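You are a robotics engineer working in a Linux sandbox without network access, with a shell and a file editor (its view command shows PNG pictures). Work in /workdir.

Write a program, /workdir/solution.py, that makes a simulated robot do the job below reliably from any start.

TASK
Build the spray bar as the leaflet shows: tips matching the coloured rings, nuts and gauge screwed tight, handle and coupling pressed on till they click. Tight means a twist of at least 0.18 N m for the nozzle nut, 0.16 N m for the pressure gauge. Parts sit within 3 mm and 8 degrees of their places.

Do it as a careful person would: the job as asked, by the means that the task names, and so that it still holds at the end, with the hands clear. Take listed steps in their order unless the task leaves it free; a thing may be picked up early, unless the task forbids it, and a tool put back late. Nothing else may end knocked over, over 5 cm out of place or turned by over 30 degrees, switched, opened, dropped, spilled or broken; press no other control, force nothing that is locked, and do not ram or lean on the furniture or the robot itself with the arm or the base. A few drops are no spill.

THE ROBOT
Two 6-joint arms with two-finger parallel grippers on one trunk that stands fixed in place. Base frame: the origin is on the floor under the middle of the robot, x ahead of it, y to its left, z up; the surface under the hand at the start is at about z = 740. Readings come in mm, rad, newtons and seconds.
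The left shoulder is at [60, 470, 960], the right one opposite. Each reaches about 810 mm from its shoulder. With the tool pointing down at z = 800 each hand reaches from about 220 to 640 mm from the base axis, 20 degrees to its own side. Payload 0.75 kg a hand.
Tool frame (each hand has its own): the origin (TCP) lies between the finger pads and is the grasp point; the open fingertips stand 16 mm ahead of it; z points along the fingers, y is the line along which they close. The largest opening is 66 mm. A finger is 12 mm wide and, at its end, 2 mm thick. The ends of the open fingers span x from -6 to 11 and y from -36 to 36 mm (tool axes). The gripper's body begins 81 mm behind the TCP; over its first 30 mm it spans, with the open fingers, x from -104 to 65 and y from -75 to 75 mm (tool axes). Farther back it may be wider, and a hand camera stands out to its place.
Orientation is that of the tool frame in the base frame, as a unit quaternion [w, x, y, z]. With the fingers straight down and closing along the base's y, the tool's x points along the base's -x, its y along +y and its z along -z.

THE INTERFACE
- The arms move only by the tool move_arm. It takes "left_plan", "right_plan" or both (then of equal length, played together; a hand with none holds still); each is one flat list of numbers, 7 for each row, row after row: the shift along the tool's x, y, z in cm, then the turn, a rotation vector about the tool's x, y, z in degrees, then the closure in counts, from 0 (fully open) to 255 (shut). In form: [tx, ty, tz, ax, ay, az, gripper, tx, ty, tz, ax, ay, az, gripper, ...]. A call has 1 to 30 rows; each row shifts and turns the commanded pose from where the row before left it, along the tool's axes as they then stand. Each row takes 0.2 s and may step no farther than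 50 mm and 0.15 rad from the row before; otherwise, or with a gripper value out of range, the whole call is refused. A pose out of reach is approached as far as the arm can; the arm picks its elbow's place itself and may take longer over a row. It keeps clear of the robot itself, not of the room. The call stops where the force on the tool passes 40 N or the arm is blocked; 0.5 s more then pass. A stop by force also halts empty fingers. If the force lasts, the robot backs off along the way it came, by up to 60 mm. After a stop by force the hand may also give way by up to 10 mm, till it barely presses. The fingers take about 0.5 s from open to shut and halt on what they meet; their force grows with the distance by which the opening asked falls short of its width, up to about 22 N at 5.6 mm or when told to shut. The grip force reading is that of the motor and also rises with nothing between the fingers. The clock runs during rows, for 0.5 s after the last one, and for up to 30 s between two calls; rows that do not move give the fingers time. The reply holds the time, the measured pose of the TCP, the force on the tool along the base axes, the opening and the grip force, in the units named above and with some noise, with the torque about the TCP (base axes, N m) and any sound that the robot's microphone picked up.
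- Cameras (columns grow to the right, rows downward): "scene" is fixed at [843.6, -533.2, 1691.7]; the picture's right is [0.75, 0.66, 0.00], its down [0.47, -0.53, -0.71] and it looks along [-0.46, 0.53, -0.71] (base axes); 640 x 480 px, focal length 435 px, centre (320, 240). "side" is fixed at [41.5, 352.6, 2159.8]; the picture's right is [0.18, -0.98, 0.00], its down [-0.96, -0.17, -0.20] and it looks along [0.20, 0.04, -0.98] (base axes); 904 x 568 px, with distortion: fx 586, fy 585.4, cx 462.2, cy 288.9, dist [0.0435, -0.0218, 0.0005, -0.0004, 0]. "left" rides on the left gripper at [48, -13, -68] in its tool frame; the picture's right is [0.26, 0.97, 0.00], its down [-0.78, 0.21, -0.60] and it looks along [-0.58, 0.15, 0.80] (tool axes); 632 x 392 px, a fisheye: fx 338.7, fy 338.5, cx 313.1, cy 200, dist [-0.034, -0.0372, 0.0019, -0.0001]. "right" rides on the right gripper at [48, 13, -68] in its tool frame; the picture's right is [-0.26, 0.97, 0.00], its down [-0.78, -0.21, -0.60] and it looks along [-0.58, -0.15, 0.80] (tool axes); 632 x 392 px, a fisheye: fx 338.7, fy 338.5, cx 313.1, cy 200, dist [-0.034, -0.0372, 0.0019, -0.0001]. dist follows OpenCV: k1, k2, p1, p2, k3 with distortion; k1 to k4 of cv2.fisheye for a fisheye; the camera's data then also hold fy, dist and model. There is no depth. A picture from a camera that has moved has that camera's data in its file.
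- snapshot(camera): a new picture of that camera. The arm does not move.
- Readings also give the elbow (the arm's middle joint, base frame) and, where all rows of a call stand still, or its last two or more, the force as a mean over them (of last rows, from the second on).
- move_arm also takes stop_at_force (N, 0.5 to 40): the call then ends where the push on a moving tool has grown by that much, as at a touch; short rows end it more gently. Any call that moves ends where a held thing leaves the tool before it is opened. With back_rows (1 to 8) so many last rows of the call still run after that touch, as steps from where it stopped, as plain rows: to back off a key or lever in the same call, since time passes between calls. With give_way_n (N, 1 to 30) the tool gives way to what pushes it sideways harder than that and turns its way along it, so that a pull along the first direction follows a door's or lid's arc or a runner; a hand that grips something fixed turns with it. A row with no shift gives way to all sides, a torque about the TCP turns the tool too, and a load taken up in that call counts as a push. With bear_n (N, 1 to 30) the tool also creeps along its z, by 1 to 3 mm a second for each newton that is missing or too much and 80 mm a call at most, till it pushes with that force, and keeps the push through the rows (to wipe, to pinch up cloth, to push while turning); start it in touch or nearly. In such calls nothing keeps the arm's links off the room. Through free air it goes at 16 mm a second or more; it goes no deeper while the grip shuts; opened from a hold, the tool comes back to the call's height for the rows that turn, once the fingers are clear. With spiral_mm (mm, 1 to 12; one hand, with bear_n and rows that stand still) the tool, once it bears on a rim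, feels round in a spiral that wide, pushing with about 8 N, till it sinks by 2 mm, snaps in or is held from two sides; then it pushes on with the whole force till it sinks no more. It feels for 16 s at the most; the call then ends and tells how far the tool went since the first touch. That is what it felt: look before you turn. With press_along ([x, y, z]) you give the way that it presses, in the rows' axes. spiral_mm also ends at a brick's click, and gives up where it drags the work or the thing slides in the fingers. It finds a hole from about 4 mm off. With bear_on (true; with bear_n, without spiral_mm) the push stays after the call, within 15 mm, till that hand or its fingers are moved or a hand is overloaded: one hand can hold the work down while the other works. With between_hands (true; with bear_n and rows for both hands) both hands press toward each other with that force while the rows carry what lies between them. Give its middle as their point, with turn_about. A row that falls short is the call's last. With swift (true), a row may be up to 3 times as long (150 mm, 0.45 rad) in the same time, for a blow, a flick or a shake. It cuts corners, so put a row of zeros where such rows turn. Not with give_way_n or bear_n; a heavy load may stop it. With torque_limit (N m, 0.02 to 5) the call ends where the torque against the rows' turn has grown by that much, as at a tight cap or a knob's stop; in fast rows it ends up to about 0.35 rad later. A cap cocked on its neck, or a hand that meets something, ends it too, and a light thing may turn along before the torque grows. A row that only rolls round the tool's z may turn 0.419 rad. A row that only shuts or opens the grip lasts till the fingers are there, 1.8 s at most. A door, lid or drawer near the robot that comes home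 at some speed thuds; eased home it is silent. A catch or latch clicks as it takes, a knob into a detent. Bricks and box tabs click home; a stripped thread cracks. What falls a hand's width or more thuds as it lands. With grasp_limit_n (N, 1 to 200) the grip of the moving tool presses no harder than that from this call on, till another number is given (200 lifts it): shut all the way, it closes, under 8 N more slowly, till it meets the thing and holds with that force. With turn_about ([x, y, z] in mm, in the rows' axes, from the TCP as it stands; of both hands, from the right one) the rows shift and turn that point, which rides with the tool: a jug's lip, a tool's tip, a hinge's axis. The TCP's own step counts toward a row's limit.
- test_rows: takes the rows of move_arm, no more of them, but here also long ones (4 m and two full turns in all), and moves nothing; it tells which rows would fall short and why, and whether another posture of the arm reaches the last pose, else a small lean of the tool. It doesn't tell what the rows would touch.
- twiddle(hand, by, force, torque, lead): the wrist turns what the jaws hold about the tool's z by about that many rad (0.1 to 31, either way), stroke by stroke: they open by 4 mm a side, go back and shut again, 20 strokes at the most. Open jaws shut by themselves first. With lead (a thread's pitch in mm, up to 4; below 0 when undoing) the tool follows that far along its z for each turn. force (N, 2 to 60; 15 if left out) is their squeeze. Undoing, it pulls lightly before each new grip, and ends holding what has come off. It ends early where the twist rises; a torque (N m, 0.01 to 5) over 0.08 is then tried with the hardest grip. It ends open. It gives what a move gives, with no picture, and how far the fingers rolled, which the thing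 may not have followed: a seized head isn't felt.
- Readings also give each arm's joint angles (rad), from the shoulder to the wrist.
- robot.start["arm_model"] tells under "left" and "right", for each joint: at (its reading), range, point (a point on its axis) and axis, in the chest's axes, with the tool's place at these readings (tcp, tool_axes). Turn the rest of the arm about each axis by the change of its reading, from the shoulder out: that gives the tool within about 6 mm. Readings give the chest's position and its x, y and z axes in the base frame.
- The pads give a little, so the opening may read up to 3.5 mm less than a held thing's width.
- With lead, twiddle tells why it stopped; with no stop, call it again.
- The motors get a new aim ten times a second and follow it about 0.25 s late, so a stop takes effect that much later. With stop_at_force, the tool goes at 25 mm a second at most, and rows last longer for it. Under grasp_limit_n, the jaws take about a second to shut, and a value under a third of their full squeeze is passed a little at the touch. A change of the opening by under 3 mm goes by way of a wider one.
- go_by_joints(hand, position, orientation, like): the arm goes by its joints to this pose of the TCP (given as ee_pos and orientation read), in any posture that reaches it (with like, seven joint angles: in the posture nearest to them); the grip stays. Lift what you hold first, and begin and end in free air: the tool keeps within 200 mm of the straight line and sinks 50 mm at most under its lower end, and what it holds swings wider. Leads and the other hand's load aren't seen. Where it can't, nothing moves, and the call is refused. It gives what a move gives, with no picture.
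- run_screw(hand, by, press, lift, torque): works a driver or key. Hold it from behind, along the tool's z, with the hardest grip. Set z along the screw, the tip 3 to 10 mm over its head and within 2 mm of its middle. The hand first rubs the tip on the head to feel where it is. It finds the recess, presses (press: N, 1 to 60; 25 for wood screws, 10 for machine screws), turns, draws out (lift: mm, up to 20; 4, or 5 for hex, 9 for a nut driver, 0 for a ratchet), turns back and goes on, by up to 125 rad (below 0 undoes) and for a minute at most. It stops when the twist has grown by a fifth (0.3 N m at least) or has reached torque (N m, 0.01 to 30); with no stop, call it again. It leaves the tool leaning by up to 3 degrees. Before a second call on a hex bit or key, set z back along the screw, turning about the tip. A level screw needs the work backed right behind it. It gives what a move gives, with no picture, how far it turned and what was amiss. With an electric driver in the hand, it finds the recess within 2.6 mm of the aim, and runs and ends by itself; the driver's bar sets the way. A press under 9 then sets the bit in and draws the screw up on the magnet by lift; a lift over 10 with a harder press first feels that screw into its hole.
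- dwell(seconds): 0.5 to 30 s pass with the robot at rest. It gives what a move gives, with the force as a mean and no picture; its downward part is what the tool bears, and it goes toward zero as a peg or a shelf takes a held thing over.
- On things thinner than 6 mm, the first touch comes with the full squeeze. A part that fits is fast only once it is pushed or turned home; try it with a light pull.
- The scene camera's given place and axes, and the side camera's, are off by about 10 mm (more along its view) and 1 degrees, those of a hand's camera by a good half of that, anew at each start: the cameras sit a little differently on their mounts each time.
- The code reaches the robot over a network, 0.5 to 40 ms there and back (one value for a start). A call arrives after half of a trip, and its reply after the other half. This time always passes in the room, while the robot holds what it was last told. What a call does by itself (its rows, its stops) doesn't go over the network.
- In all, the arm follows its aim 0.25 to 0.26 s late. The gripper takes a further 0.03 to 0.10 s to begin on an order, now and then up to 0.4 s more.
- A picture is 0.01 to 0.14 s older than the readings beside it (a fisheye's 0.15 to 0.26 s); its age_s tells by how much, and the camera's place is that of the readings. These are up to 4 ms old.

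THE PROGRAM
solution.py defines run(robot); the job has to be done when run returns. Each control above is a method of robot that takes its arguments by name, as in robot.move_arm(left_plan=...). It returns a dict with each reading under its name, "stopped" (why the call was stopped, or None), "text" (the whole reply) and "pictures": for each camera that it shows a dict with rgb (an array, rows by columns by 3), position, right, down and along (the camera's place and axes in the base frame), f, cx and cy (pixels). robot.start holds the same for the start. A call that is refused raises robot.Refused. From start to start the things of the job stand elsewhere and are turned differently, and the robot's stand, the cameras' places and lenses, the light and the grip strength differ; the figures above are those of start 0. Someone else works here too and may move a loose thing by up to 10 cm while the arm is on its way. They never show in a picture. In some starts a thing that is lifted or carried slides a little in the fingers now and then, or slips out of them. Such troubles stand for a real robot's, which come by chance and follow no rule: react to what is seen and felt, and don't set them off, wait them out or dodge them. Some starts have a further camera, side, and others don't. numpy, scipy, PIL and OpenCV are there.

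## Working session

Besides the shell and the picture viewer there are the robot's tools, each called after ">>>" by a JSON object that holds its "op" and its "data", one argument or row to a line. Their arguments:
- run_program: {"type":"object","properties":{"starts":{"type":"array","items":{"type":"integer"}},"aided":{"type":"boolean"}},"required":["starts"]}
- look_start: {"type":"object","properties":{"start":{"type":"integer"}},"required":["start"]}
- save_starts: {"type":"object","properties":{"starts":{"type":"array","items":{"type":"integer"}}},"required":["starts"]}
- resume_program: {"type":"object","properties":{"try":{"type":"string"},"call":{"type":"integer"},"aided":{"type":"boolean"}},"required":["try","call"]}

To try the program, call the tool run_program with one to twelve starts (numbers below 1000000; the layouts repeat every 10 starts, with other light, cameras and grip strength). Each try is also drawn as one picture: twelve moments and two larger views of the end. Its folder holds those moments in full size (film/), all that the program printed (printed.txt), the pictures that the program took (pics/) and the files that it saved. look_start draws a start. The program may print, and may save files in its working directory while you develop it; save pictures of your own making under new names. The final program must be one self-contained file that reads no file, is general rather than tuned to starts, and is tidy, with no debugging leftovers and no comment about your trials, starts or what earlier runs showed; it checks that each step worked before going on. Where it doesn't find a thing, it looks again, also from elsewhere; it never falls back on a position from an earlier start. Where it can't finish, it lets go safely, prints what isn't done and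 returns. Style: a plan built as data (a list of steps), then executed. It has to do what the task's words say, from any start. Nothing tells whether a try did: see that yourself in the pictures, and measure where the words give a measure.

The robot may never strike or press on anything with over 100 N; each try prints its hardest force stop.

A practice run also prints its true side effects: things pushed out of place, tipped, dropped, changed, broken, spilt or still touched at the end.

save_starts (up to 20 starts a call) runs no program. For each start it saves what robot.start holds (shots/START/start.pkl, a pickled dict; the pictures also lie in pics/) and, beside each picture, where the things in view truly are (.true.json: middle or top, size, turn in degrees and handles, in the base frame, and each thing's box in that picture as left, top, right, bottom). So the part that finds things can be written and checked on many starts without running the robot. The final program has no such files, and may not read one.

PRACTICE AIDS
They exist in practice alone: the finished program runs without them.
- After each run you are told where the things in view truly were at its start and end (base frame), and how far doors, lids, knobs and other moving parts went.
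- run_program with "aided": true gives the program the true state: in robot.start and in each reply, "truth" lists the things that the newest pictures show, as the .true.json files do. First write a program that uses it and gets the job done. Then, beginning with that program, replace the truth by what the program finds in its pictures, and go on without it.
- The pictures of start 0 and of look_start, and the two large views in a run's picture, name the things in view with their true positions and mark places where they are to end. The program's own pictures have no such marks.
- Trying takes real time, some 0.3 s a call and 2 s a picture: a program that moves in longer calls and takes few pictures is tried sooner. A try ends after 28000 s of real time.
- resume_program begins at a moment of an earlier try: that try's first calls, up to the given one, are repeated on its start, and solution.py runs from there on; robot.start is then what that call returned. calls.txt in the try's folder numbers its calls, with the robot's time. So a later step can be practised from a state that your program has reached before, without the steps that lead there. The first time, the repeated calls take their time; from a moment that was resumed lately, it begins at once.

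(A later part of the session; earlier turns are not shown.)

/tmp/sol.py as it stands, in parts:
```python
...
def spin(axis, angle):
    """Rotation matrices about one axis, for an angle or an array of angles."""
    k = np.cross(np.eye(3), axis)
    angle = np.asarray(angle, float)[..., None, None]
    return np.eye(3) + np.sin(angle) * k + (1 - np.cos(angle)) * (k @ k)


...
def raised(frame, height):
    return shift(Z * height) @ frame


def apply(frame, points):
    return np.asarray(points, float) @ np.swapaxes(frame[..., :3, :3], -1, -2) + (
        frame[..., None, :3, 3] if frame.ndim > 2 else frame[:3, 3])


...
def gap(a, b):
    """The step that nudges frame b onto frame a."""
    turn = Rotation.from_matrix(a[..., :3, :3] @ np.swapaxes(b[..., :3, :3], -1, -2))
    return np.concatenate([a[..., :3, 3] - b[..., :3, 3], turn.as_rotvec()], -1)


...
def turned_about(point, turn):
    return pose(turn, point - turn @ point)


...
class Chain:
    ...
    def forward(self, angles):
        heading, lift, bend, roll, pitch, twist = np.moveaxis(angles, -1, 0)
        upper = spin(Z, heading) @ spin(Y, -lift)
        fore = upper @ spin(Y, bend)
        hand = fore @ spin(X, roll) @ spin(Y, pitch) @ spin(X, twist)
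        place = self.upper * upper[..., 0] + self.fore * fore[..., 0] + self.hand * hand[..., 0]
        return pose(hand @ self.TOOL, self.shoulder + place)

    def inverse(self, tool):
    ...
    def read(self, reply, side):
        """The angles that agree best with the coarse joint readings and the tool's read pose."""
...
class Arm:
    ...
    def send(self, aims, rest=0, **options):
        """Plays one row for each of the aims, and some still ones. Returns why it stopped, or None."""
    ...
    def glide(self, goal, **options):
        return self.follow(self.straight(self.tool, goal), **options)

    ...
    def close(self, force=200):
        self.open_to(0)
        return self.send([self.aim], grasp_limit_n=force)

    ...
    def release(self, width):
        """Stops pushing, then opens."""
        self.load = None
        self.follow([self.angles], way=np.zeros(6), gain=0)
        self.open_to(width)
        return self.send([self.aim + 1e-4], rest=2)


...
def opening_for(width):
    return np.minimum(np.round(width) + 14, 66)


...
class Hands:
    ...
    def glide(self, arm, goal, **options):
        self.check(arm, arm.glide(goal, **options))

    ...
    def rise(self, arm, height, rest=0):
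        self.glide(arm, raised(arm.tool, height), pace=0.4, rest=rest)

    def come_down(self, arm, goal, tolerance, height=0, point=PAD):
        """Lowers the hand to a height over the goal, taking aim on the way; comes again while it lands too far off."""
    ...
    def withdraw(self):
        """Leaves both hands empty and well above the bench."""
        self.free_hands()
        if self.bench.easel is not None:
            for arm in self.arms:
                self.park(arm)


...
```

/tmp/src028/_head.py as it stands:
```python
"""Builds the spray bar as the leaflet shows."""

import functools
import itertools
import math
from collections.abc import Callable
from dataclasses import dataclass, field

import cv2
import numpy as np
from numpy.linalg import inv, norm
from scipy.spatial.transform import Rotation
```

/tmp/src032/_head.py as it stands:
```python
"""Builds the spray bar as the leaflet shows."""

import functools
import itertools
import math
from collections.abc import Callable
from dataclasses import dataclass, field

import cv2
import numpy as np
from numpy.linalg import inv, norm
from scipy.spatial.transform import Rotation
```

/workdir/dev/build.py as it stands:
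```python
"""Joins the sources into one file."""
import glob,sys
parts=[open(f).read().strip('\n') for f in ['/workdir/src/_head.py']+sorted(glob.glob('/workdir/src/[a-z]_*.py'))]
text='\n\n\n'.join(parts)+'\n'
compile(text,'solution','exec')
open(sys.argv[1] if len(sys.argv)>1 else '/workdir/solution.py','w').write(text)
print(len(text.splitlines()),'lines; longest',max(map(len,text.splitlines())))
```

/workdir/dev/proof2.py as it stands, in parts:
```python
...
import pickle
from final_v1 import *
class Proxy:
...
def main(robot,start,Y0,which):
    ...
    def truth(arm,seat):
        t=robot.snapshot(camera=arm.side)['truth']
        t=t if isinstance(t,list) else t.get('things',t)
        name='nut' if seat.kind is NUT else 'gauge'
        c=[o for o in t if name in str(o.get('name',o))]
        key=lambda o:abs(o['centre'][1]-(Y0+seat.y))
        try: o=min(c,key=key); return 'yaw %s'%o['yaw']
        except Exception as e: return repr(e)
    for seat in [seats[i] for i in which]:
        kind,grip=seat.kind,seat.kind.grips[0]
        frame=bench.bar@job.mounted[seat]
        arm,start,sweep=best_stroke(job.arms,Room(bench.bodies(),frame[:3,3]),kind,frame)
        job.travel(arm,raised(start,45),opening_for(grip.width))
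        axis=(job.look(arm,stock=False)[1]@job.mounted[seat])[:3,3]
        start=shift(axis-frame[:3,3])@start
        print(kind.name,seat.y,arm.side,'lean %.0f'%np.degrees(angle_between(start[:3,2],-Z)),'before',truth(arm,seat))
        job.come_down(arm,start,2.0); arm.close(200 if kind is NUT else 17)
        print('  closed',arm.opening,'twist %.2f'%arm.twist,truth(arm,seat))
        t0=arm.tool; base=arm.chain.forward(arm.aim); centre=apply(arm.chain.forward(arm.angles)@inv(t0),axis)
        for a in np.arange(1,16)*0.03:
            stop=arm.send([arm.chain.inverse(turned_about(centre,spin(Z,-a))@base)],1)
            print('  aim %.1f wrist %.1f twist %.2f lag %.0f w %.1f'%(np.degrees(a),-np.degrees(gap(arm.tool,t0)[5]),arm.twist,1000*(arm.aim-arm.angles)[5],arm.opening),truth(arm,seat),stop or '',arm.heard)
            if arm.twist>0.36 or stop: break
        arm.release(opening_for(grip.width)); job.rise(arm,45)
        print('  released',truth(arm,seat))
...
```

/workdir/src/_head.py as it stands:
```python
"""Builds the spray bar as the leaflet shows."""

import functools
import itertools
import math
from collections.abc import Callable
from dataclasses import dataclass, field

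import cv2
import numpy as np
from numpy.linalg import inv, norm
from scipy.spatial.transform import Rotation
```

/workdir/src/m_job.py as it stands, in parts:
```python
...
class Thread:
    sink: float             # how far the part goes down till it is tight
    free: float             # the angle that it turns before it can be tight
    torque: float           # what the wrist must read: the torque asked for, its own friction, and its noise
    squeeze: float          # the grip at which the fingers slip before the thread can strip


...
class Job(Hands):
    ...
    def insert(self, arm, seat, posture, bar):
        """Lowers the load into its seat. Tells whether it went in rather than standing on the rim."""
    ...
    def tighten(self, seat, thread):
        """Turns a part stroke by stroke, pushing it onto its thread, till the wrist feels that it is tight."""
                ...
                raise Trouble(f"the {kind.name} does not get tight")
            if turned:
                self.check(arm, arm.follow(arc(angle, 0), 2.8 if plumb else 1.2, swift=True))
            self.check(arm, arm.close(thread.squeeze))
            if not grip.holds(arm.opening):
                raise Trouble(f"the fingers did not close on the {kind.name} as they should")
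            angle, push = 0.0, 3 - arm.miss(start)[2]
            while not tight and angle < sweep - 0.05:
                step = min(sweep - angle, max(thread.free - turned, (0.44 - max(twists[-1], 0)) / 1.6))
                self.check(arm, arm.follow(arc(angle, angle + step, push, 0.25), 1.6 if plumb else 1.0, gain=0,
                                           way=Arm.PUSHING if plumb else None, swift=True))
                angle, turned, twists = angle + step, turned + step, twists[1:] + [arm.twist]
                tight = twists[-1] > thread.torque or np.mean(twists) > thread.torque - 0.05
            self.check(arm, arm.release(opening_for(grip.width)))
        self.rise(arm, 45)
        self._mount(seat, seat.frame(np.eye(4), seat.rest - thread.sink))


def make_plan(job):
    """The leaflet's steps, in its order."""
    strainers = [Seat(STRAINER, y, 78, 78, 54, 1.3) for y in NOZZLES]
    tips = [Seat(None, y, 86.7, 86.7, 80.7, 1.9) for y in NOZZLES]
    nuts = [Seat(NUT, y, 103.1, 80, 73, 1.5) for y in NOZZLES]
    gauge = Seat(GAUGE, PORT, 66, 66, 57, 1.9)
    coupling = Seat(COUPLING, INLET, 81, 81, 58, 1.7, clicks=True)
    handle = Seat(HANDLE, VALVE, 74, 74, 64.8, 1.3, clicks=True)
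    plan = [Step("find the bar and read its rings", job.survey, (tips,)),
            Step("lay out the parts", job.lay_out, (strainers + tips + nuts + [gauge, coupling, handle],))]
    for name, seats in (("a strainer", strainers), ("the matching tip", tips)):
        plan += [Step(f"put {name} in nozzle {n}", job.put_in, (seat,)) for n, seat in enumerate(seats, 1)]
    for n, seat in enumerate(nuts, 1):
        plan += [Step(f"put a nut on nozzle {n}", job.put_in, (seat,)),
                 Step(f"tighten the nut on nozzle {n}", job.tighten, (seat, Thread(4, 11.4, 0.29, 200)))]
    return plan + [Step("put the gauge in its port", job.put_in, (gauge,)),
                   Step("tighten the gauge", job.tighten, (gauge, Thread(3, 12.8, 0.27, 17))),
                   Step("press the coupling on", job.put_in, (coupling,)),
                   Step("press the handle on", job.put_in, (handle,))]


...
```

>>> {"op": "resume_program", "data": {
  "try": "039_start106",
  "call": 689,
  "aided": true
}}

```text
start 106: the program ran to its end; ended at 1359 s after 158 calls; force stops 0; side effects: none; picture: runs/046_start106/film.png
truly, at the start (base frame, mm): nozzle strainer middle [353.0, -34.0, 764.0], turned 77.0 degrees; red spray tip middle [626.0, -296.0, 751.0], turned 138.0 degrees; nozzle strainer middle [632.0, 377.0, 756.0], turned -153.0 degrees; yellow spray tip middle [568.0, -177.0, 759.0], turned -140.0 degrees; nozzle strainer middle [642.0, 216.0, 756.0], turned -10.0 degrees; blue spray tip middle [503.0, -473.0, 759.0], turned -15.0 degrees; nozzle strainer middle [581.0, 123.0, 764.0], turned -167.0 degrees; yellow spray tip middle [334.0, -294.0, 759.0], turned -70.0 degrees; nozzle strainer middle [277.0, 223.0, 764.0], turned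 -62.0 degrees; red spray tip middle [438.0, -503.0, 759.0], turned 44.0 degrees; nozzle nut middle [556.0, -39.0, 760.0], turned 69.0 degrees; nozzle nut middle [503.0, 270.0, 760.0], turned 63.0 degrees; nozzle nut middle [647.0, 289.0, 752.0], turned -47.0 degrees; nozzle nut middle [259.0, 150.0, 760.0], turned -168.0 degrees; nozzle nut middle [457.0, 332.0, 760.0], turned -9.0 degrees; pressure gauge middle [566.0, -415.0, 771.0], turned 2.0 degrees
truly, at the end (base frame, mm): red spray tip middle [470.0, 54.0, 840.0], turned 173.0 degrees; yellow spray tip middle [469.0, -155.0, 840.0], turned -141.0 degrees; blue spray tip middle [470.0, -85.0, 840.0], turned 24.0 degrees; yellow spray tip middle [470.0, -15.0, 840.0], turned -25.0 degrees; red spray tip middle [471.0, -225.0, 840.0], turned 81.0 degrees; nozzle nut middle [470.0, -225.0, 829.0], turned 65.0 degrees; nozzle nut middle [470.0, -85.0, 829.0], turned 116.0 degrees; nozzle nut middle [470.0, 55.0, 829.0], turned -96.0 degrees; nozzle nut middle [470.0, -155.0, 829.0], turned 143.0 degrees; nozzle nut middle [470.0, -15.0, 829.0], turned 133.0 degrees; pressure gauge middle [470.0, -300.0, 825.0], turned 48.0 degrees; hose coupling middle [471.0, 189.0, 835.0], turned 15.0 degrees; valve handle middle [470.0, 128.0, 823.0], turned 90.0 degrees; folded orange t-shirt middle [644.0, 557.0, 769.0], turned -89.0 degrees; folded orange t-shirt middle [638.0, 563.0, 750.0], turned -91.0 degrees; spray bar middle [470.0, -60.0, 788.0], turned -90.0 degrees
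67.0  
  aim 13.8 wrist 12.9 twist 0.11 lag 14 w 29.3 yaw 67.0  
  aim 15.5 wrist 14.3 twist 0.13 lag 19 w 29.3 yaw 67.0  
  aim 17.2 wrist 15.3 twist 0.20 lag 33 w 29.3 yaw 66.0  
  aim 18.9 wrist 16.9 twist 0.25 lag 34 w 29.3 yaw 66.0  
  aim 20.6 wrist 18.4 twist 0.28 lag 36 w 28.9 yaw 66.0  
  aim 22.3 wrist 19.3 twist 0.32 lag 50 w 28.9 yaw 65.0  
  aim 24.1 wrist 20.6 twist 0.51 lag 60 w 28.9 yaw 65.0  
  released yaw 65.0
nut -70 right lean 5 before yaw 145.0
  closed 29.6 twist -0.04 yaw 145.0
  aim 1.7 wrist 0.3 twist 0.17 lag 18 w 29.6 yaw 145.0  
  aim 3.4 wrist 2.2 twist 0.17 lag 15 w 29.6 yaw 144.0  
  aim 5.2 wrist 3.8 twist 0.11 lag 17 w 29.6 yaw 144.0  
  aim 6.9 wrist 6.1 twist 0.10 lag 5 w 29.3 yaw 144.0  
  aim 8.6 wrist 7.2 twist 0.14 lag 14 w 29.3 yaw 144.0  
  aim 10.3 wrist 8.5 twist 0.21 lag 22 w 29.3 yaw 144.0  
  aim 12.0 wrist 9.9 twist 0.21 lag 27 w 29.3 yaw 143.0  
  aim 13.8 wrist 11.2 twist 0.42 lag 37 w 29.3 yaw 143.0  
  released yaw 143.0
nut 70 right lean 20 before yaw 134.0
  closed 29.6 twist -0.02 yaw 134.0
  aim 1.7 wrist 0.2 twist 0.26 lag 32 w 29.6 yaw 134.0  
  aim 3.4 wrist 2.0 twist 0.25 lag 32 w 29.6 yaw 134.0  
  aim 5.2 wrist 3.7 twist 0.23 lag 36 w 29.6 yaw 134.0  
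  aim 6.9 wrist 5.6 twist 0.19 lag 30 w 29.6 yaw 134.0  
  aim 8.6 wrist 7.7 twist 0.11 lag 24 w 29.6 yaw 134.0  
  aim 10.3 wrist 9.6 twist 0.09 lag 18 w 29.6 yaw 134.0  
  aim 12.0 wrist 11.6 twist 0.06 lag 14 w 29.3 yaw 134.0  
  aim 13.8 wrist 12.9 twist 0.07 lag 23 w 29.3 yaw 134.0  
  aim 15.5 wrist 14.1 twist 0.20 lag 30 w 29.3 yaw 134.0  
  aim 17.2 wrist 15.4 twist 0.31 lag 40 w 29.3 yaw 134.0  
  aim 18.9 wrist 17.0 twist 0.29 lag 40 w 28.9 yaw 134.0  
  aim 20.6 wrist 18.3 twist 0.31 lag 52 w 29.3 yaw 133.0  
  aim 22.3 wrist 19.7 twist 0.36 lag 57 w 29.3 yaw 133.0  
  released yaw 133.0
gauge -215 right lean 0 before yaw 58.0
  closed 48.6 twist 0.07 yaw 58.0
  aim 1.7 wrist 0.5 twist 0.19 lag 23 w 48.6 yaw 58.0  
  aim 3.4 wrist 1.5 twist 0.19 lag 34 w 48.6 yaw 58.0  
  aim 5.2 wrist 3.0 twist 0.23 lag 36 w 48.6 yaw 57.0  
  aim 6.9 wrist 4.9 twist 0.27 lag 34 w 48.6 yaw 56.0  
  aim 8.6 wrist 6.4 twist 0.33 lag 38 w 48.6 yaw 54.0  
  aim 10.3 wrist 8.2 twist 0.32 lag 33 w 48.6 yaw 53.0  
  aim 12.0 wrist 9.6 twist 0.34 lag 39 w 48.6 yaw 52.0  
  aim 13.8 wrist 11.6 twist 0.31 lag 34 w 48.6 yaw 50.0  
  aim 15.5 wrist 13.0 twist 0.36 lag 39 w 48.6 yaw 48.0  
  aim 17.2 wrist 14.4 twist 0.39 lag 44 w 48.6 yaw 48.0  
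  released yaw 48.0
```

```bash
cd /workdir && cp dev/final_v1.py solution.py && cat runs/046_start106/printed.txt | head -30
```

```text
nut -140 right lean 0 before yaw 69.0
  closed 29.6 twist -0.00 yaw 69.0
  aim 1.7 wrist 0.1 twist 0.19 lag 29 w 29.6 yaw 69.0  
  aim 3.4 wrist 0.9 twist 0.32 lag 45 w 29.6 yaw 68.0  
  aim 5.2 wrist 2.8 twist 0.29 lag 40 w 29.6 yaw 68.0  
  aim 6.9 wrist 4.6 twist 0.31 lag 38 w 29.6 yaw 67.0  
  aim 8.6 wrist 6.4 twist 0.24 lag 37 w 29.6 yaw 67.0  
  aim 10.3 wrist 8.4 twist 0.24 lag 33 w 29.6 yaw 67.0  
  aim 12.0 wrist 10.7 twist 0.18 lag 23 w 29.6 yaw 67.0  
  aim 13.8 wrist 12.9 twist 0.11 lag 14 w 29.3 yaw 67.0  
  aim 15.5 wrist 14.3 twist 0.13 lag 19 w 29.3 yaw 67.0  
  aim 17.2 wrist 15.3 twist 0.20 lag 33 w 29.3 yaw 66.0  
  aim 18.9 wrist 16.9 twist 0.25 lag 34 w 29.3 yaw 66.0  
  aim 20.6 wrist 18.4 twist 0.28 lag 36 w 28.9 yaw 66.0  
  aim 22.3 wrist 19.3 twist 0.32 lag 50 w 28.9 yaw 65.0  
  aim 24.1 wrist 20.6 twist 0.51 lag 60 w 28.9 yaw 65.0  
  released yaw 65.0
nut -70 right lean 5 before yaw 145.0
  closed 29.6 twist -0.04 yaw 145.0
  aim 1.7 wrist 0.3 twist 0.17 lag 18 w 29.6 yaw 145.0  
  aim 3.4 wrist 2.2 twist 0.17 lag 15 w 29.6 yaw 144.0  
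  aim 5.2 wrist 3.8 twist 0.11 lag 17 w 29.6 yaw 144.0  
  aim 6.9 wrist 6.1 twist 0.10 lag 5 w 29.3 yaw 144.0  
  aim 8.6 wrist 7.2 twist 0.14 lag 14 w 29.3 yaw 144.0  
  aim 10.3 wrist 8.5 twist 0.21 lag 22 w 29.3 yaw 144.0  
  aim 12.0 wrist 9.9 twist 0.21 lag 27 w 29.3 yaw 143.0  
  aim 13.8 wrist 11.2 twist 0.42 lag 37 w 29.3 yaw 143.0  
  released yaw 143.0
nut 70 right lean 20 before yaw 134.0
  closed 29.6 twist -0.02 yaw 134.0
```

```bash
cd /workdir && grep -l -i -E "crack|strip" runs/*/printed.txt runs/*/trace.txt dev/o*.txt 2>/dev/null; for f in $(grep -l -i "crack" runs/*/printed.txt); do echo == $f; grep -i -B7 -A2 "crack" $f | cut -c1-210 | head -40; done
```

```text
(no output)
```

```bash
cd /workdir && cat >> dev/tight.py <<'E'
print()
for name in('nut','gauge'):
    rr=[r for r in rows if name in r['w']]
    out=sorted(((r['s'][-1][1],r['lean'],r['f'],' '.join('%.2f:%.2f/%d'%(a,b,-c) for a,b,c in r['s'][-4:])) for r in rr),reverse=True)
    for o in out[:5]: print(name,o)
for f in sorted({r['f'] for r in rows}):
    p=np.array([s for r in rows if r['f']==f and r['lean']<4 for s in r['s'] if s[2]<0])
    if len(p)>10:
        k=np.polyfit(-p[:,2],p[:,1],1); print(f,len(p),k.round(4),'sd %.3f'%np.std(p[:,1]-np.polyval(k,-p[:,2])))
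E
python dev/tight.py | tail -26
```

```text
   (np.float64(42.0), np.float64(0.31), 0, '023_start43', 'right', 'e', '0.05/11 0.25/33 0.21/34 0.31/42')
twist per mrad [ 0.00843762 -0.03123798] sd 0.04459437808626719

nut (0.62, 0, '024_start40', '-1.37:0.00/0 -1.18:0.09/6 -1.00:0.27/25 -0.84:0.62/64')
nut (0.6, 0, '024_start40', '-1.34:0.08/14 -1.16:0.21/34 -0.96:0.26/35 -0.79:0.60/64')
nut (0.58, 0, '024_start40', '-1.33:0.02/-1 -1.13:0.04/3 -0.96:0.29/28 -0.79:0.58/64')
nut (0.56, 0, '024_start46', '-1.54:0.05/-1 -1.34:0.09/7 -1.17:0.28/33 -1.00:0.56/61')
nut (0.52, 0, '024_start46', '-1.50:0.10/17 -1.32:0.25/34 -1.11:0.19/24 -0.95:0.52/60')
gauge (0.65, 0, '024_start40', '-0.94:0.05/15 -0.65:0.10/18 -0.37:0.25/35 -0.12:0.65/83')
gauge (0.46, 0, '024_start46', '-1.28:-0.01/11 -0.99:0.10/19 -0.71:0.26/33 -0.42:0.46/47')
gauge (0.34, 0, '027_start48', '-1.28:0.08/4 -1.07:0.18/21 -0.92:0.22/27 -0.79:0.34/37')
gauge (0.33, 0, '032_start47', '-1.17:-0.02/12 -0.90:-0.02/12 -0.64:0.17/30 -0.48:0.33/35')
gauge (0.33, 0, '026_start52', '-1.18:0.00/10 -0.90:0.04/11 -0.67:0.13/23 -0.49:0.33/38')
020_start30 43 [ 0.0093 -0.0006] sd 0.045
023_start43 82 [ 0.0084 -0.0402] sd 0.033
024_start40 54 [ 0.009  -0.0385] sd 0.048
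024_start46 65 [ 0.0082 -0.031 ] sd 0.056
026_start52 57 [ 0.0088 -0.0473] sd 0.030
027_start45 68 [ 0.0085 -0.0231] sd 0.037
027_start48 55 [ 0.0083 -0.0298] sd 0.047
028_start64 39 [ 0.0087 -0.0161] sd 0.038
032_start47 69 [ 0.0084 -0.031 ] sd 0.039
032_start61 20 [ 0.0102 -0.0463] sd 0.036
035_start47 13 [ 0.008  -0.0416] sd 0.022
036_start69 58 [ 0.0086 -0.0307] sd 0.044
036_start71 39 [ 0.0097 -0.0929] sd 0.036
```

```bash
cd /workdir && python - <<'E'
s=open('/workdir/dev/proof2.py').read()
i=s.index("        job.come_down(arm,start,2.0)")
new='''        start=turned_about(axis,spin(Z,-1.0))@start; job.glide(arm,raised(start,45))
        job.come_down(arm,start,2.0); arm.close(200)
        t0=arm.tool; base=arm.chain.forward(arm.aim); centre=apply(arm.chain.forward(arm.angles)@inv(t0),axis)
        def to(angles,rest=1): return arm.send([arm.chain.inverse(turned_about(centre,spin(Z,-a))@base) for a in angles],rest)
        to(-np.arange(1,10)*0.1); print('  undone',truth(arm,seat),'twist %.2f'%arm.twist)
        for a in -0.9+np.arange(1,40)*0.06:
            stop=to([a]); tw=[arm.twist]
            for _ in range(2): to([a],0); tw.append(arm.twist)
            print('  %.0f %s lag %.0f w%.1f'%(-np.degrees(gap(arm.tool,t0)[5]),np.round(tw,2),1000*(arm.aim-arm.angles)[5],arm.opening),truth(arm,seat),stop or '',arm.heard)
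            if stop or arm.heard: break
        arm.heard=''
        arm.release(opening_for(grip.width)); job.rise(arm,45)
    job.withdraw()
'''
open('/workdir/dev/proof3.py','w').write(s[:i]+new)
E
cat > solution.py <<'E'
import sys; sys.path.insert(0,'/workdir/dev')
import proof3
def run(robot): proof3.main(robot,106,-85,[10,15])
E
```

```text
(no output)
```

>>> {"op": "resume_program", "data": {
  "try": "039_start106",
  "call": 689,
  "aided": true
}}

```text
start 106: the program ran to its end; ended at 1481 s after 358 calls; force stops 0; side effects: none; picture: runs/047_start106/film.png
truly, at the start (base frame, mm): nozzle strainer middle [353.0, -34.0, 764.0], turned 77.0 degrees; red spray tip middle [626.0, -296.0, 751.0], turned 138.0 degrees; nozzle strainer middle [632.0, 377.0, 756.0], turned -153.0 degrees; yellow spray tip middle [568.0, -177.0, 759.0], turned -140.0 degrees; nozzle strainer middle [642.0, 216.0, 756.0], turned -10.0 degrees; blue spray tip middle [503.0, -473.0, 759.0], turned -15.0 degrees; nozzle strainer middle [581.0, 123.0, 764.0], turned -167.0 degrees; yellow spray tip middle [334.0, -294.0, 759.0], turned -70.0 degrees; nozzle strainer middle [277.0, 223.0, 764.0], turned -62.0 degrees; red spray tip middle [438.0, -503.0, 759.0], turned 44.0 degrees; nozzle nut middle [556.0, -39.0, 760.0], turned 69.0 degrees; nozzle nut middle [503.0, 270.0, 760.0], turned 63.0 degrees; nozzle nut middle [647.0, 289.0, 752.0], turned -47.0 degrees; nozzle nut middle [259.0, 150.0, 760.0], turned -168.0 degrees; nozzle nut middle [457.0, 332.0, 760.0], turned -9.0 degrees; pressure gauge middle [566.0, -415.0, 771.0], turned 2.0 degrees
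truly, at the end (base frame, mm): red spray tip middle [471.0, 55.0, 840.0], turned 173.0 degrees; yellow spray tip middle [469.0, -155.0, 840.0], turned -140.0 degrees; blue spray tip middle [470.0, -85.0, 840.0], turned 25.0 degrees; yellow spray tip middle [470.0, -15.0, 840.0], turned -24.0 degrees; red spray tip middle [471.0, -224.0, 840.0], turned 74.0 degrees; nozzle nut middle [470.0, -225.0, 829.0], turned 53.0 degrees; nozzle nut middle [470.0, -85.0, 829.0], turned 116.0 degrees; nozzle nut middle [471.0, 55.0, 829.0], turned -96.0 degrees; nozzle nut middle [470.0, -155.0, 829.0], turned 145.0 degrees; nozzle nut middle [471.0, -15.0, 829.0], turned 134.0 degrees; pressure gauge middle [470.0, -300.0, 825.0], turned 48.0 degrees; hose coupling middle [471.0, 190.0, 835.0], turned 15.0 degrees; valve handle middle [471.0, 128.0, 823.0], turned 90.0 degrees; folded orange t-shirt middle [644.0, 557.0, 769.0], turned -89.0 degrees; folded orange t-shirt middle [638.0, 563.0, 750.0], turned -91.0 degrees; spray bar middle [470.0, -60.0, 788.0], turned -90.0 degrees
w29.3 yaw 58.0  
  38 [0.57 0.51 0.48] lag 47 w29.3 yaw 57.0  
  41 [0.53 0.47 0.48] lag 44 w29.3 yaw 56.0  
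  45 [0.51 0.47 0.44] lag 42 w29.6 yaw 55.0  
  49 [0.45 0.41 0.39] lag 36 w29.6 yaw 55.0  
  52 [0.41 0.38 0.37] lag 33 w29.6 yaw 55.0  
  56 [0.32 0.32 0.26] lag 21 w29.6 yaw 55.0  
  60 [0.31 0.22 0.25] lag 14 w29.6 yaw 55.0  
  64 [0.23 0.2  0.19] lag 9 w29.3 yaw 55.0  
  66 [0.35 0.35 0.37] lag 25 w29.3 yaw 55.0  
  69 [0.45 0.46 0.41] lag 38 w29.3 yaw 54.0  
  72 [0.58 0.53 0.46] lag 51 w29.3 yaw 54.0  
  75 [0.53 0.51 0.48] lag 43 w29.6 yaw 53.0  
  79 [0.48 0.43 0.43] lag 40 w29.6 yaw 53.0  
gauge -215 right lean 0 before yaw 58.0
  undone yaw 109.0 twist -0.07
  -49 [ 0.04 -0.01  0.03] lag 10 w48.6 yaw 107.0  
  -45 [ 0.02 -0.01 -0.  ] lag 7 w48.6 yaw 103.0  
  -42 [ 0.03  0.04 -0.  ] lag 12 w48.6 yaw 100.0  
  -38 [0.02 0.04 0.08] lag 8 w48.6 yaw 96.0  
  -35 [ 0.03 -0.    0.06] lag 11 w48.6 yaw 93.0  
  -31 [0.06 0.02 0.02] lag 10 w48.6 yaw 89.0  
  -28 [0.05 0.04 0.04] lag 10 w48.6 yaw 86.0  
  -24 [0.01 0.01 0.01] lag 1 w48.6 yaw 82.0  
  -21 [0.04 0.09 0.08] lag 7 w48.6 yaw 79.0  
  -17 [0.13 0.12 0.08] lag 5 w48.6 yaw 75.0  
  -14 [0.09 0.08 0.06] lag 6 w48.6 yaw 72.0  
  -11 [0.21 0.2  0.2 ] lag 19 w48.6 yaw 69.0  
  -8 [0.24 0.23 0.19] lag 26 w48.6 yaw 66.0  
  -4 [0.19 0.2  0.18] lag 18 w48.6 yaw 63.0  
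  -2 [0.29 0.28 0.27] lag 23 w48.6 yaw 60.0  
  1 [0.4  0.35 0.34] lag 35 w48.6 yaw 57.0  
  5 [0.36 0.39 0.36] lag 33 w48.6 yaw 54.0  
  8 [0.43 0.4  0.4 ] lag 39 w48.6 yaw 50.0  
  11 [0.51 0.51 0.49] lag 50 w48.6 yaw 48.0  
  12 [0.75 0.73 0.72] lag 77 w49.0 yaw 48.0  
  17 [0.62 0.63 0.6 ] lag 59 w48.6 yaw 48.0  
  21 [0.46 0.46 0.45] lag 45 w48.3 yaw 48.0  
  23 [0.65 0.64 0.65] lag 64 w48.3 yaw 48.0  
  25 [0.88 0.84 0.89] lag 89 w48.3 yaw 48.0  
  27 [1.02 1.02 1.  ] lag 110 w48.6 yaw 48.0  
  32 [0.89 0.86 0.86] lag 86 w48.6 yaw 48.0  
  36 [0.78 0.75 0.73] lag 69 w48.6 yaw 48.0  
  42 [0.48 0.32 0.34] lag 31 w48.6 yaw 48.0  
  44 [0.57 0.58 0.59] lag 49 w48.3 yaw 48.0  
  46 [0.71 0.74 0.73] lag 72 w48.3 yaw 48.0  
  48 [0.96 0.99 0.98] lag 98 w48.3 yaw 48.0  
  51 [1.11 1.07 1.11] lag 111 w48.6 yaw 48.0  
  56 [0.85 0.83 0.85] lag 78 w49.0 yaw 48.0  
  60 [0.72 0.74 0.74] lag 69 w48.6 yaw 48.0  
  66 [0.44 0.46 0.44] lag 35 w48.3 yaw 48.0  
  68 [0.68 0.68 0.64] lag 55 w48.3 yaw 48.0  
  70 [0.84 0.84 0.83] lag 83 w48.3 yaw 48.0  
  72 [0.99 1.06 1.08] lag 103 w48.3 yaw 48.0  
  77 [0.87 0.9  0.92] lag 83 w48.6 yaw 48.0
```

```bash
cd /workdir && cp dev/final_v1.py solution.py && cat runs/047_start106/printed.txt | head -62
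```

```text
nut -140 right lean 0 before yaw 69.0
  undone yaw 115.0 twist 0.02
  -49 [-0.   -0.02  0.04] lag 6 w29.3 yaw 112.0  
  -45 [ 0.01  0.01 -0.02] lag 0 w29.3 yaw 108.0  
  -42 [0.03 0.05 0.04] lag 5 w29.3 yaw 105.0  
  -38 [0.06 0.04 0.  ] lag -1 w29.3 yaw 101.0  
  -35 [0.03 0.03 0.03] lag 3 w29.3 yaw 98.0  
  -32 [0.01 0.06 0.01] lag 9 w29.3 yaw 95.0  
  -28 [0.02 0.02 0.06] lag 9 w29.3 yaw 91.0  
  -25 [0.01 0.03 0.01] lag 7 w29.3 yaw 88.0  
  -21 [ 0.02 -0.01  0.01] lag 6 w29.3 yaw 84.0  
  -18 [ 0.05  0.04 -0.  ] lag 4 w29.3 yaw 81.0  
  -15 [0.09 0.09 0.07] lag 10 w29.3 yaw 78.0  
  -11 [0.16 0.1  0.1 ] lag 9 w29.3 yaw 74.0  
  -8 [0.25 0.17 0.13] lag 15 w29.3 yaw 71.0  
  -5 [0.26 0.23 0.16] lag 26 w29.3 yaw 68.0  
  -2 [0.38 0.34 0.28] lag 30 w29.3 yaw 66.0  
  1 [0.48 0.43 0.36] lag 37 w29.3 yaw 63.0  
  4 [0.53 0.49 0.42] lag 43 w29.3 yaw 61.0  
  7 [0.51 0.43 0.4 ] lag 42 w29.3 yaw 60.0  
  11 [0.4  0.39 0.34] lag 38 w29.6 yaw 59.0  
  15 [0.38 0.36 0.37] lag 32 w29.6 yaw 59.0  
  18 [0.35 0.3  0.3 ] lag 27 w29.6 yaw 58.0  
  22 [0.33 0.27 0.23] lag 22 w29.6 yaw 58.0  
  26 [0.26 0.19 0.18] lag 15 w29.6 yaw 58.0  
  30 [0.17 0.15 0.14] lag 8 w29.3 yaw 58.0  
  32 [0.34 0.31 0.28] lag 26 w29.3 yaw 58.0  
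  35 [0.47 0.42 0.42] lag 38 w29.3 yaw 58.0  
  38 [0.57 0.51 0.48] lag 47 w29.3 yaw 57.0  
  41 [0.53 0.47 0.48] lag 44 w29.3 yaw 56.0  
  45 [0.51 0.47 0.44] lag 42 w29.6 yaw 55.0  
  49 [0.45 0.41 0.39] lag 36 w29.6 yaw 55.0  
  52 [0.41 0.38 0.37] lag 33 w29.6 yaw 55.0  
  56 [0.32 0.32 0.26] lag 21 w29.6 yaw 55.0  
  60 [0.31 0.22 0.25] lag 14 w29.6 yaw 55.0  
  64 [0.23 0.2  0.19] lag 9 w29.3 yaw 55.0  
  66 [0.35 0.35 0.37] lag 25 w29.3 yaw 55.0  
  69 [0.45 0.46 0.41] lag 38 w29.3 yaw 54.0  
  72 [0.58 0.53 0.46] lag 51 w29.3 yaw 54.0  
  75 [0.53 0.51 0.48] lag 43 w29.6 yaw 53.0  
  79 [0.48 0.43 0.43] lag 40 w29.6 yaw 53.0  
gauge -215 right lean 0 before yaw 58.0
  undone yaw 109.0 twist -0.07
  -49 [ 0.04 -0.01  0.03] lag 10 w48.6 yaw 107.0  
  -45 [ 0.02 -0.01 -0.  ] lag 7 w48.6 yaw 103.0  
  -42 [ 0.03  0.04 -0.  ] lag 12 w48.6 yaw 100.0  
  -38 [0.02 0.04 0.08] lag 8 w48.6 yaw 96.0  
  -35 [ 0.03 -0.    0.06] lag 11 w48.6 yaw 93.0  
  -31 [0.06 0.02 0.02] lag 10 w48.6 yaw 89.0  
  -28 [0.05 0.04 0.04] lag 10 w48.6 yaw 86.0  
  -24 [0.01 0.01 0.01] lag 1 w48.6 yaw 82.0  
  -21 [0.04 0.09 0.08] lag 7 w48.6 yaw 79.0  
  -17 [0.13 0.12 0.08] lag 5 w48.6 yaw 75.0  
  -14 [0.09 0.08 0.06] lag 6 w48.6 yaw 72.0  
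  -11 [0.21 0.2  0.2 ] lag 19 w48.6 yaw 69.0  
  -8 [0.24 0.23 0.19] lag 26 w48.6 yaw 66.0  
  -4 [0.19 0.2  0.18] lag 18 w48.6 yaw 63.0  
  -2 [0.29 0.28 0.27] lag 23 w48.6 yaw 60.0  
  1 [0.4  0.35 0.34] lag 35 w48.6 yaw 57.0  
  5 [0.36 0.39 0.36] lag 33 w48.6 yaw 54.0  
  8 [0.43 0.4  0.4 ] lag 39 w48.6 yaw 50.0  
  11 [0.51 0.51 0.49] lag 50 w48.6 yaw 48.0  
```

```bash
cd /workdir && python - <<'E'
p='src/m_job.py'; s=open(p).read()
def sub(a,b):
    global s
    assert s.count(a)==1,a
    s=s.replace(a,b)
sub('''    torque: float           # what the wrist must read: the torque asked for, its own friction, and its noise
    squeeze: float          # the grip at which the fingers slip before the thread can strip
''','''    torque: float           # what the wrist must read: the torque asked for, plus friction, noise and settling
    squeeze: float          # the grip at which the fingers slip before the thread can strip

    def safe_turn(self, twist):
        """How far the part can be turned on from this twist without going far past its torque."""
        return (self.torque + 0.13 - max(twist, 0)) / 1.6

    def tight(self, twists):
        """Whether the latest twist is enough, or the fingers keep slipping at a twist that is."""
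        return twists[-1] > self.torque or np.mean(twists) > 0.65 * self.torque
''')
sub("max(thread.free - turned, (0.44 - max(twists[-1], 0)) / 1.6))","max(thread.free - turned, thread.safe_turn(twists[-1])))")
sub("tight = twists[-1] > thread.torque or np.mean(twists) > thread.torque - 0.05","tight = thread.tight(twists)")
sub("Thread(4, 11.4, 0.29, 200)","Thread(4, 11.4, 0.42, 200)")
sub("Thread(3, 12.8, 0.27, 17)","Thread(3, 12.8, 0.36, 17)")
open(p,'w').write(s)
E
python dev/build.py dev/cand.py && python - <<'E'
s=open('/workdir/dev/proof2.py').read().replace('from final_v1 import *','from cand import *\nimport dataclasses')
i=s.index("        job.come_down(arm,start,2.0)")
new='''        start=turned_about(axis,spin(Z,-1.6))@start; job.glide(arm,raised(start,45))
        job.come_down(arm,start,2.0); arm.close(200)
        t0=arm.tool; base=arm.chain.forward(arm.aim); centre=apply(arm.chain.forward(arm.angles)@inv(t0),axis)
        arm.send([arm.chain.inverse(turned_about(centre,spin(Z,a))@base) for a in np.arange(1,job.dice.integers(11,16))*0.1],1)
        arm.release(opening_for(grip.width)); job.rise(arm,45); print('  undone',truth(arm,seat))
        thread=dataclasses.replace(next(p.arguments[1] for p in plan if p.action==job.tighten and p.arguments[0] is seat),free=0.1)
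        log=[]; old=thread.tight; thread.tight=lambda t:(log.append(round(float(t[-1]),2)),old(t))[1]
        job.tighten(seat,thread); print('  tightened',log,truth(arm,seat),arm.heard)
    job.withdraw()
'''
open('/workdir/dev/proof4.py','w').write(s[:i]+new)
E
cat > solution.py <<'E'
import sys; sys.path.insert(0,'/workdir/dev')
import proof4
def run(robot): proof4.main(robot,106,-85,[10,11,12,13,14,15,10,13,14])
E
```

```text
2104 lines; longest 120
```

>>> {"op": "resume_program", "data": {
  "try": "039_start106",
  "call": 689,
  "aided": true
}}

```text
start 106: the program ran to its end; ended at 1637 s after 286 calls; force stops 0; side effects: none; picture: runs/048_start106/film.png
truly, at the start (base frame, mm): nozzle strainer middle [353.0, -34.0, 764.0], turned 77.0 degrees; red spray tip middle [626.0, -296.0, 751.0], turned 138.0 degrees; nozzle strainer middle [632.0, 377.0, 756.0], turned -153.0 degrees; yellow spray tip middle [568.0, -177.0, 759.0], turned -140.0 degrees; nozzle strainer middle [642.0, 216.0, 756.0], turned -10.0 degrees; blue spray tip middle [503.0, -473.0, 759.0], turned -15.0 degrees; nozzle strainer middle [581.0, 123.0, 764.0], turned -167.0 degrees; yellow spray tip middle [334.0, -294.0, 759.0], turned -70.0 degrees; nozzle strainer middle [277.0, 223.0, 764.0], turned -62.0 degrees; red spray tip middle [438.0, -503.0, 759.0], turned 44.0 degrees; nozzle nut middle [556.0, -39.0, 760.0], turned 69.0 degrees; nozzle nut middle [503.0, 270.0, 760.0], turned 63.0 degrees; nozzle nut middle [647.0, 289.0, 752.0], turned -47.0 degrees; nozzle nut middle [259.0, 150.0, 760.0], turned -168.0 degrees; nozzle nut middle [457.0, 332.0, 760.0], turned -9.0 degrees; pressure gauge middle [566.0, -415.0, 771.0], turned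 2.0 degrees
truly, at the end (base frame, mm): red spray tip middle [470.0, 54.0, 840.0], turned 172.0 degrees; yellow spray tip middle [469.0, -155.0, 840.0], turned -141.0 degrees; blue spray tip middle [470.0, -85.0, 840.0], turned 23.0 degrees; yellow spray tip middle [469.0, -15.0, 840.0], turned -27.0 degrees; red spray tip middle [470.0, -225.0, 840.0], turned 81.0 degrees; nozzle nut middle [470.0, -225.0, 829.0], turned 63.0 degrees; nozzle nut middle [470.0, -85.0, 829.0], turned 113.0 degrees; nozzle nut middle [470.0, 55.0, 829.0], turned -98.0 degrees; nozzle nut middle [470.0, -155.0, 829.0], turned 138.0 degrees; nozzle nut middle [470.0, -15.0, 829.0], turned 130.0 degrees; pressure gauge middle [469.0, -300.0, 825.0], turned 48.0 degrees; hose coupling middle [470.0, 190.0, 835.0], turned 15.0 degrees; valve handle middle [470.0, 128.0, 823.0], turned 90.0 degrees; folded orange t-shirt middle [644.0, 557.0, 769.0], turned -89.0 degrees; folded orange t-shirt middle [638.0, 563.0, 750.0], turned -91.0 degrees; spray bar middle [470.0, -60.0, 788.0], turned -90.0 degrees
nut -140 right lean 0 before yaw 69.0
  undone yaw 148.0
  tightened [0.01, 0.03, 0.03, 0.1, 0.41, 0.64] yaw 63.0 
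nut -70 right lean 5 before yaw 145.0
  undone yaw -140.0
  tightened [0.01, 0.0, 0.04, 0.32, 0.51] yaw 138.0 
nut 0 right lean 0 before yaw 116.0
  undone yaw 172.0
  tightened [0.05, 0.05, 0.32, 0.27, 0.29, 0.5] yaw 112.0 
nut 70 right lean 20 before yaw 134.0
  undone yaw 178.0
  tightened [-0.02, 0.11, 0.42] yaw 135.0 
nut 140 left lean 0 before yaw -96.0
  undone yaw -44.0
  tightened [0.03, 0.1, 0.45] yaw -96.0 
gauge -215 right lean 0 before yaw 58.0
  undone yaw 115.0
  tightened [0.04, 0.01, 0.12, 0.32, 0.32, 0.2, 0.51] yaw 48.0 
nut -140 right lean 0 before yaw 63.0
  undone yaw 110.0
  tightened [0.01, 0.14, 0.29, 0.53] yaw 63.0 
nut 70 right lean 20 before yaw 135.0
  undone yaw 173.0
  tightened [-0.05, 0.1, 0.4, 0.29, 0.15, 0.23, 0.27, 0.13, 0.33, 0.26, 0.03, 0.28, 0.1, 0.42] yaw 130.0 
nut 140 left lean 0 before yaw -96.0
  undone yaw -51.0
  tightened [0.05, 0.15, 0.38, 0.54] yaw -98.0
```

```bash
cd /workdir && cp dev/final_v1.py solution.py; python - <<'E'
rows=[l.split() for l in open('/workdir/runs/038_start104/calls.txt')]
t=[float(x[1]) for x in rows]; s=''
for i,x in enumerate(rows):
    if 230<i<480: s+= f'\n{x[0]}@{t[i]:.0f} SNAP ' if x[3]=='snapshot' else f'{t[i]-t[i-1]:.1f} '
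print(s)
E
ls runs/038_start104/pics/*.png | xargs -n1 basename | tr '\n' ' '
```

```text
232@381 SNAP 2.3 5.4 
235@389 SNAP 2.1 1.3 1.5 1.4 1.7 0.7 1.5 3.3 
244@402 SNAP 1.5 1.5 1.6 1.5 1.1 1.5 2.1 
252@413 SNAP 11.2 2.9 
255@427 SNAP 2.3 1.5 1.3 1.5 1.9 0.7 1.6 2.7 
264@441 SNAP 1.7 1.3 1.5 1.1 1.4 1.5 4.9 4.0 
273@458 SNAP 2.4 9.8 
276@470 SNAP 1.7 1.3 1.6 1.5 1.9 0.7 1.5 5.0 
285@485 SNAP 3.0 
287@488 SNAP 2.9 
289@491 SNAP 2.8 
291@494 SNAP 2.8 
293@497 SNAP 2.1 3.4 
296@502 SNAP 2.7 1.3 1.5 1.1 1.4 1.5 4.4 
304@516 SNAP 2.3 1.4 1.6 1.5 1.7 0.7 1.5 3.3 
313@530 SNAP 2.6 
315@533 SNAP 2.5 
317@535 SNAP 1.6 1.3 1.5 1.1 1.1 1.5 5.5 2.9 
326@552 SNAP 2.2 1.3 1.5 1.5 1.7 1.2 1.5 2.9 
335@566 SNAP 1.5 1.5 1.6 1.3 1.1 1.3 1.9 
343@576 SNAP 4.0 2.4 
346@582 SNAP 3.3 
348@586 SNAP 4.7 
350@590 SNAP 5.0 
352@595 SNAP 2.9 1.3 1.5 1.5 1.7 0.7 1.5 3.1 
361@610 SNAP 1.6 1.5 1.5 1.5 1.1 1.4 1.9 
369@620 SNAP 5.3 
371@625 SNAP 1.5 1.5 1.5 0.9 6.4 1.1 1.3 4.1 0.9 6.4 1.1 1.7 4.1 1.4 1.5 1.6 1.5 1.6 1.5 1.5 1.5 1.3 1.5 1.1 1.3 1.5 3.8 2.5 
400@683 SNAP 2.6 
402@686 SNAP 2.7 
404@688 SNAP 6.0 
406@694 SNAP 2.0 1.3 1.5 1.5 1.7 0.7 1.5 3.4 
415@708 SNAP 2.8 
417@711 SNAP 2.0 1.3 1.6 1.3 1.1 1.3 1.5 4.5 2.8 
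427@728 SNAP 2.2 1.3 1.3 1.5 1.7 0.7 1.5 3.0 
436@741 SNAP 1.5 1.5 1.5 1.5 1.1 1.7 1.9 
444@752 SNAP 4.0 
446@756 SNAP 1.4 1.5 1.5 1.4 4.5 1.1 2.0 4.1 0.9 4.6 1.1 2.2 4.1 0.9 4.5 1.1 1.3 4.1 0.9 4.5 1.1 2.2 4.1 1.4 3.9 1.5 1.3 1.1 2.0 4.1 1.4 1.5 1.5 1.5 
000_left.png 000_right.png 000_scene.png 000_side.png 002_right.png 005_right.png 007_right.png 011_left.png 014_left.png 016_left.png 019_left.png 021_left.png 025_right.png 028_right.png 030_right.png 033_right.png 037_left.png 041_right.png 052_right.png 063_right.png 066_right.png 077_right.png 087_right.png 091_left.png 102_left.png 112_left.png 114_left.png 125_left.png 135_left.png 137_left.png 147_left.png 157_left.png 161_right.png 172_right.png 175_right.png 185_right.png 194_right.png 196_right.png 206_right.png 215_right.png 217_right.png 227_right.png 236_right.png 239_right.png 247_right.png 257_right.png 265_right.png 268_right.png 271_right.png 281_right.png 289_right.png 293_left.png 302_left.png 312_right.png 315_right.png 325_right.png 327_right.png 329_right.png 331_right.png 334_right.png 337_right.png 345_right.png 355_right.png 357_right.png 359_right.png 368_left.png 378_left.png 386_left.png 389_right.png 392_right.png 394_right.png 396_right.png 405_right.png 414_right.png 416_right.png 446_left.png 449_left.png 451_left.png 453_left.png 462_left.png 464_left.png 475_right.png 484_right.png 492_right.png 494_right.png 538_right.png 540_right.png 543_right.png 546_left.png 548_left.png 557_left.png 565_left.png 568_right.png 623_left.png 632_left.png 640_left.png 642_left.png 698_left.png 707_left.png 715_left.png 717_left.png 760_right.png 769_right.png 778_right.png 780_right.png 833_right.png 842_right.png 851_left.png 860_left.png 870_left.png 873_right.png 883_right.png 892_left.png 901_left.png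 909_left.png 918_left.png 
```

```bash
cd /workdir && python dev/build.py && cp solution.py dev/final_v2.py && diff dev/final_v1.py solution.py; grep -n -E "open\(|pickle|import " solution.py
```

```text
2104 lines; longest 120
1764c1764
<     torque: float           # what the wrist must read: the torque asked for, its own friction, and its noise
---
>     torque: float           # what the wrist must read: the torque asked for, plus friction, noise and settling
1766a1767,1774
>     def safe_turn(self, twist):
>         """How far the part can be turned on from this twist without going far past its torque."""
>         return (self.torque + 0.13 - max(twist, 0)) / 1.6
> 
>     def tight(self, twists):
>         """Whether the latest twist is enough, or the fingers keep slipping at a twist that is."""
>         return twists[-1] > self.torque or np.mean(twists) > 0.65 * self.torque
> 
2036c2044
<                 step = min(sweep - angle, max(thread.free - turned, (0.44 - max(twists[-1], 0)) / 1.6))
---
>                 step = min(sweep - angle, max(thread.free - turned, thread.safe_turn(twists[-1])))
2040c2048
<                 tight = twists[-1] > thread.torque or np.mean(twists) > thread.torque - 0.05
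---
>                 tight = thread.tight(twists)
2060c2068
<                  Step(f"tighten the nut on nozzle {n}", job.tighten, (seat, Thread(4, 11.4, 0.29, 200)))]
---
>                  Step(f"tighten the nut on nozzle {n}", job.tighten, (seat, Thread(4, 11.4, 0.42, 200)))]
2062c2070
<                    Step("tighten the gauge", job.tighten, (gauge, Thread(3, 12.8, 0.27, 17))),
---
>                    Step("tighten the gauge", job.tighten, (gauge, Thread(3, 12.8, 0.36, 17))),
3:import functools
4:import itertools
5:import math
6:from collections.abc import Callable
7:from dataclasses import dataclass, field
9:import cv2
10:import numpy as np
11:from numpy.linalg import inv, norm
12:from scipy.spatial.transform import Rotation
```

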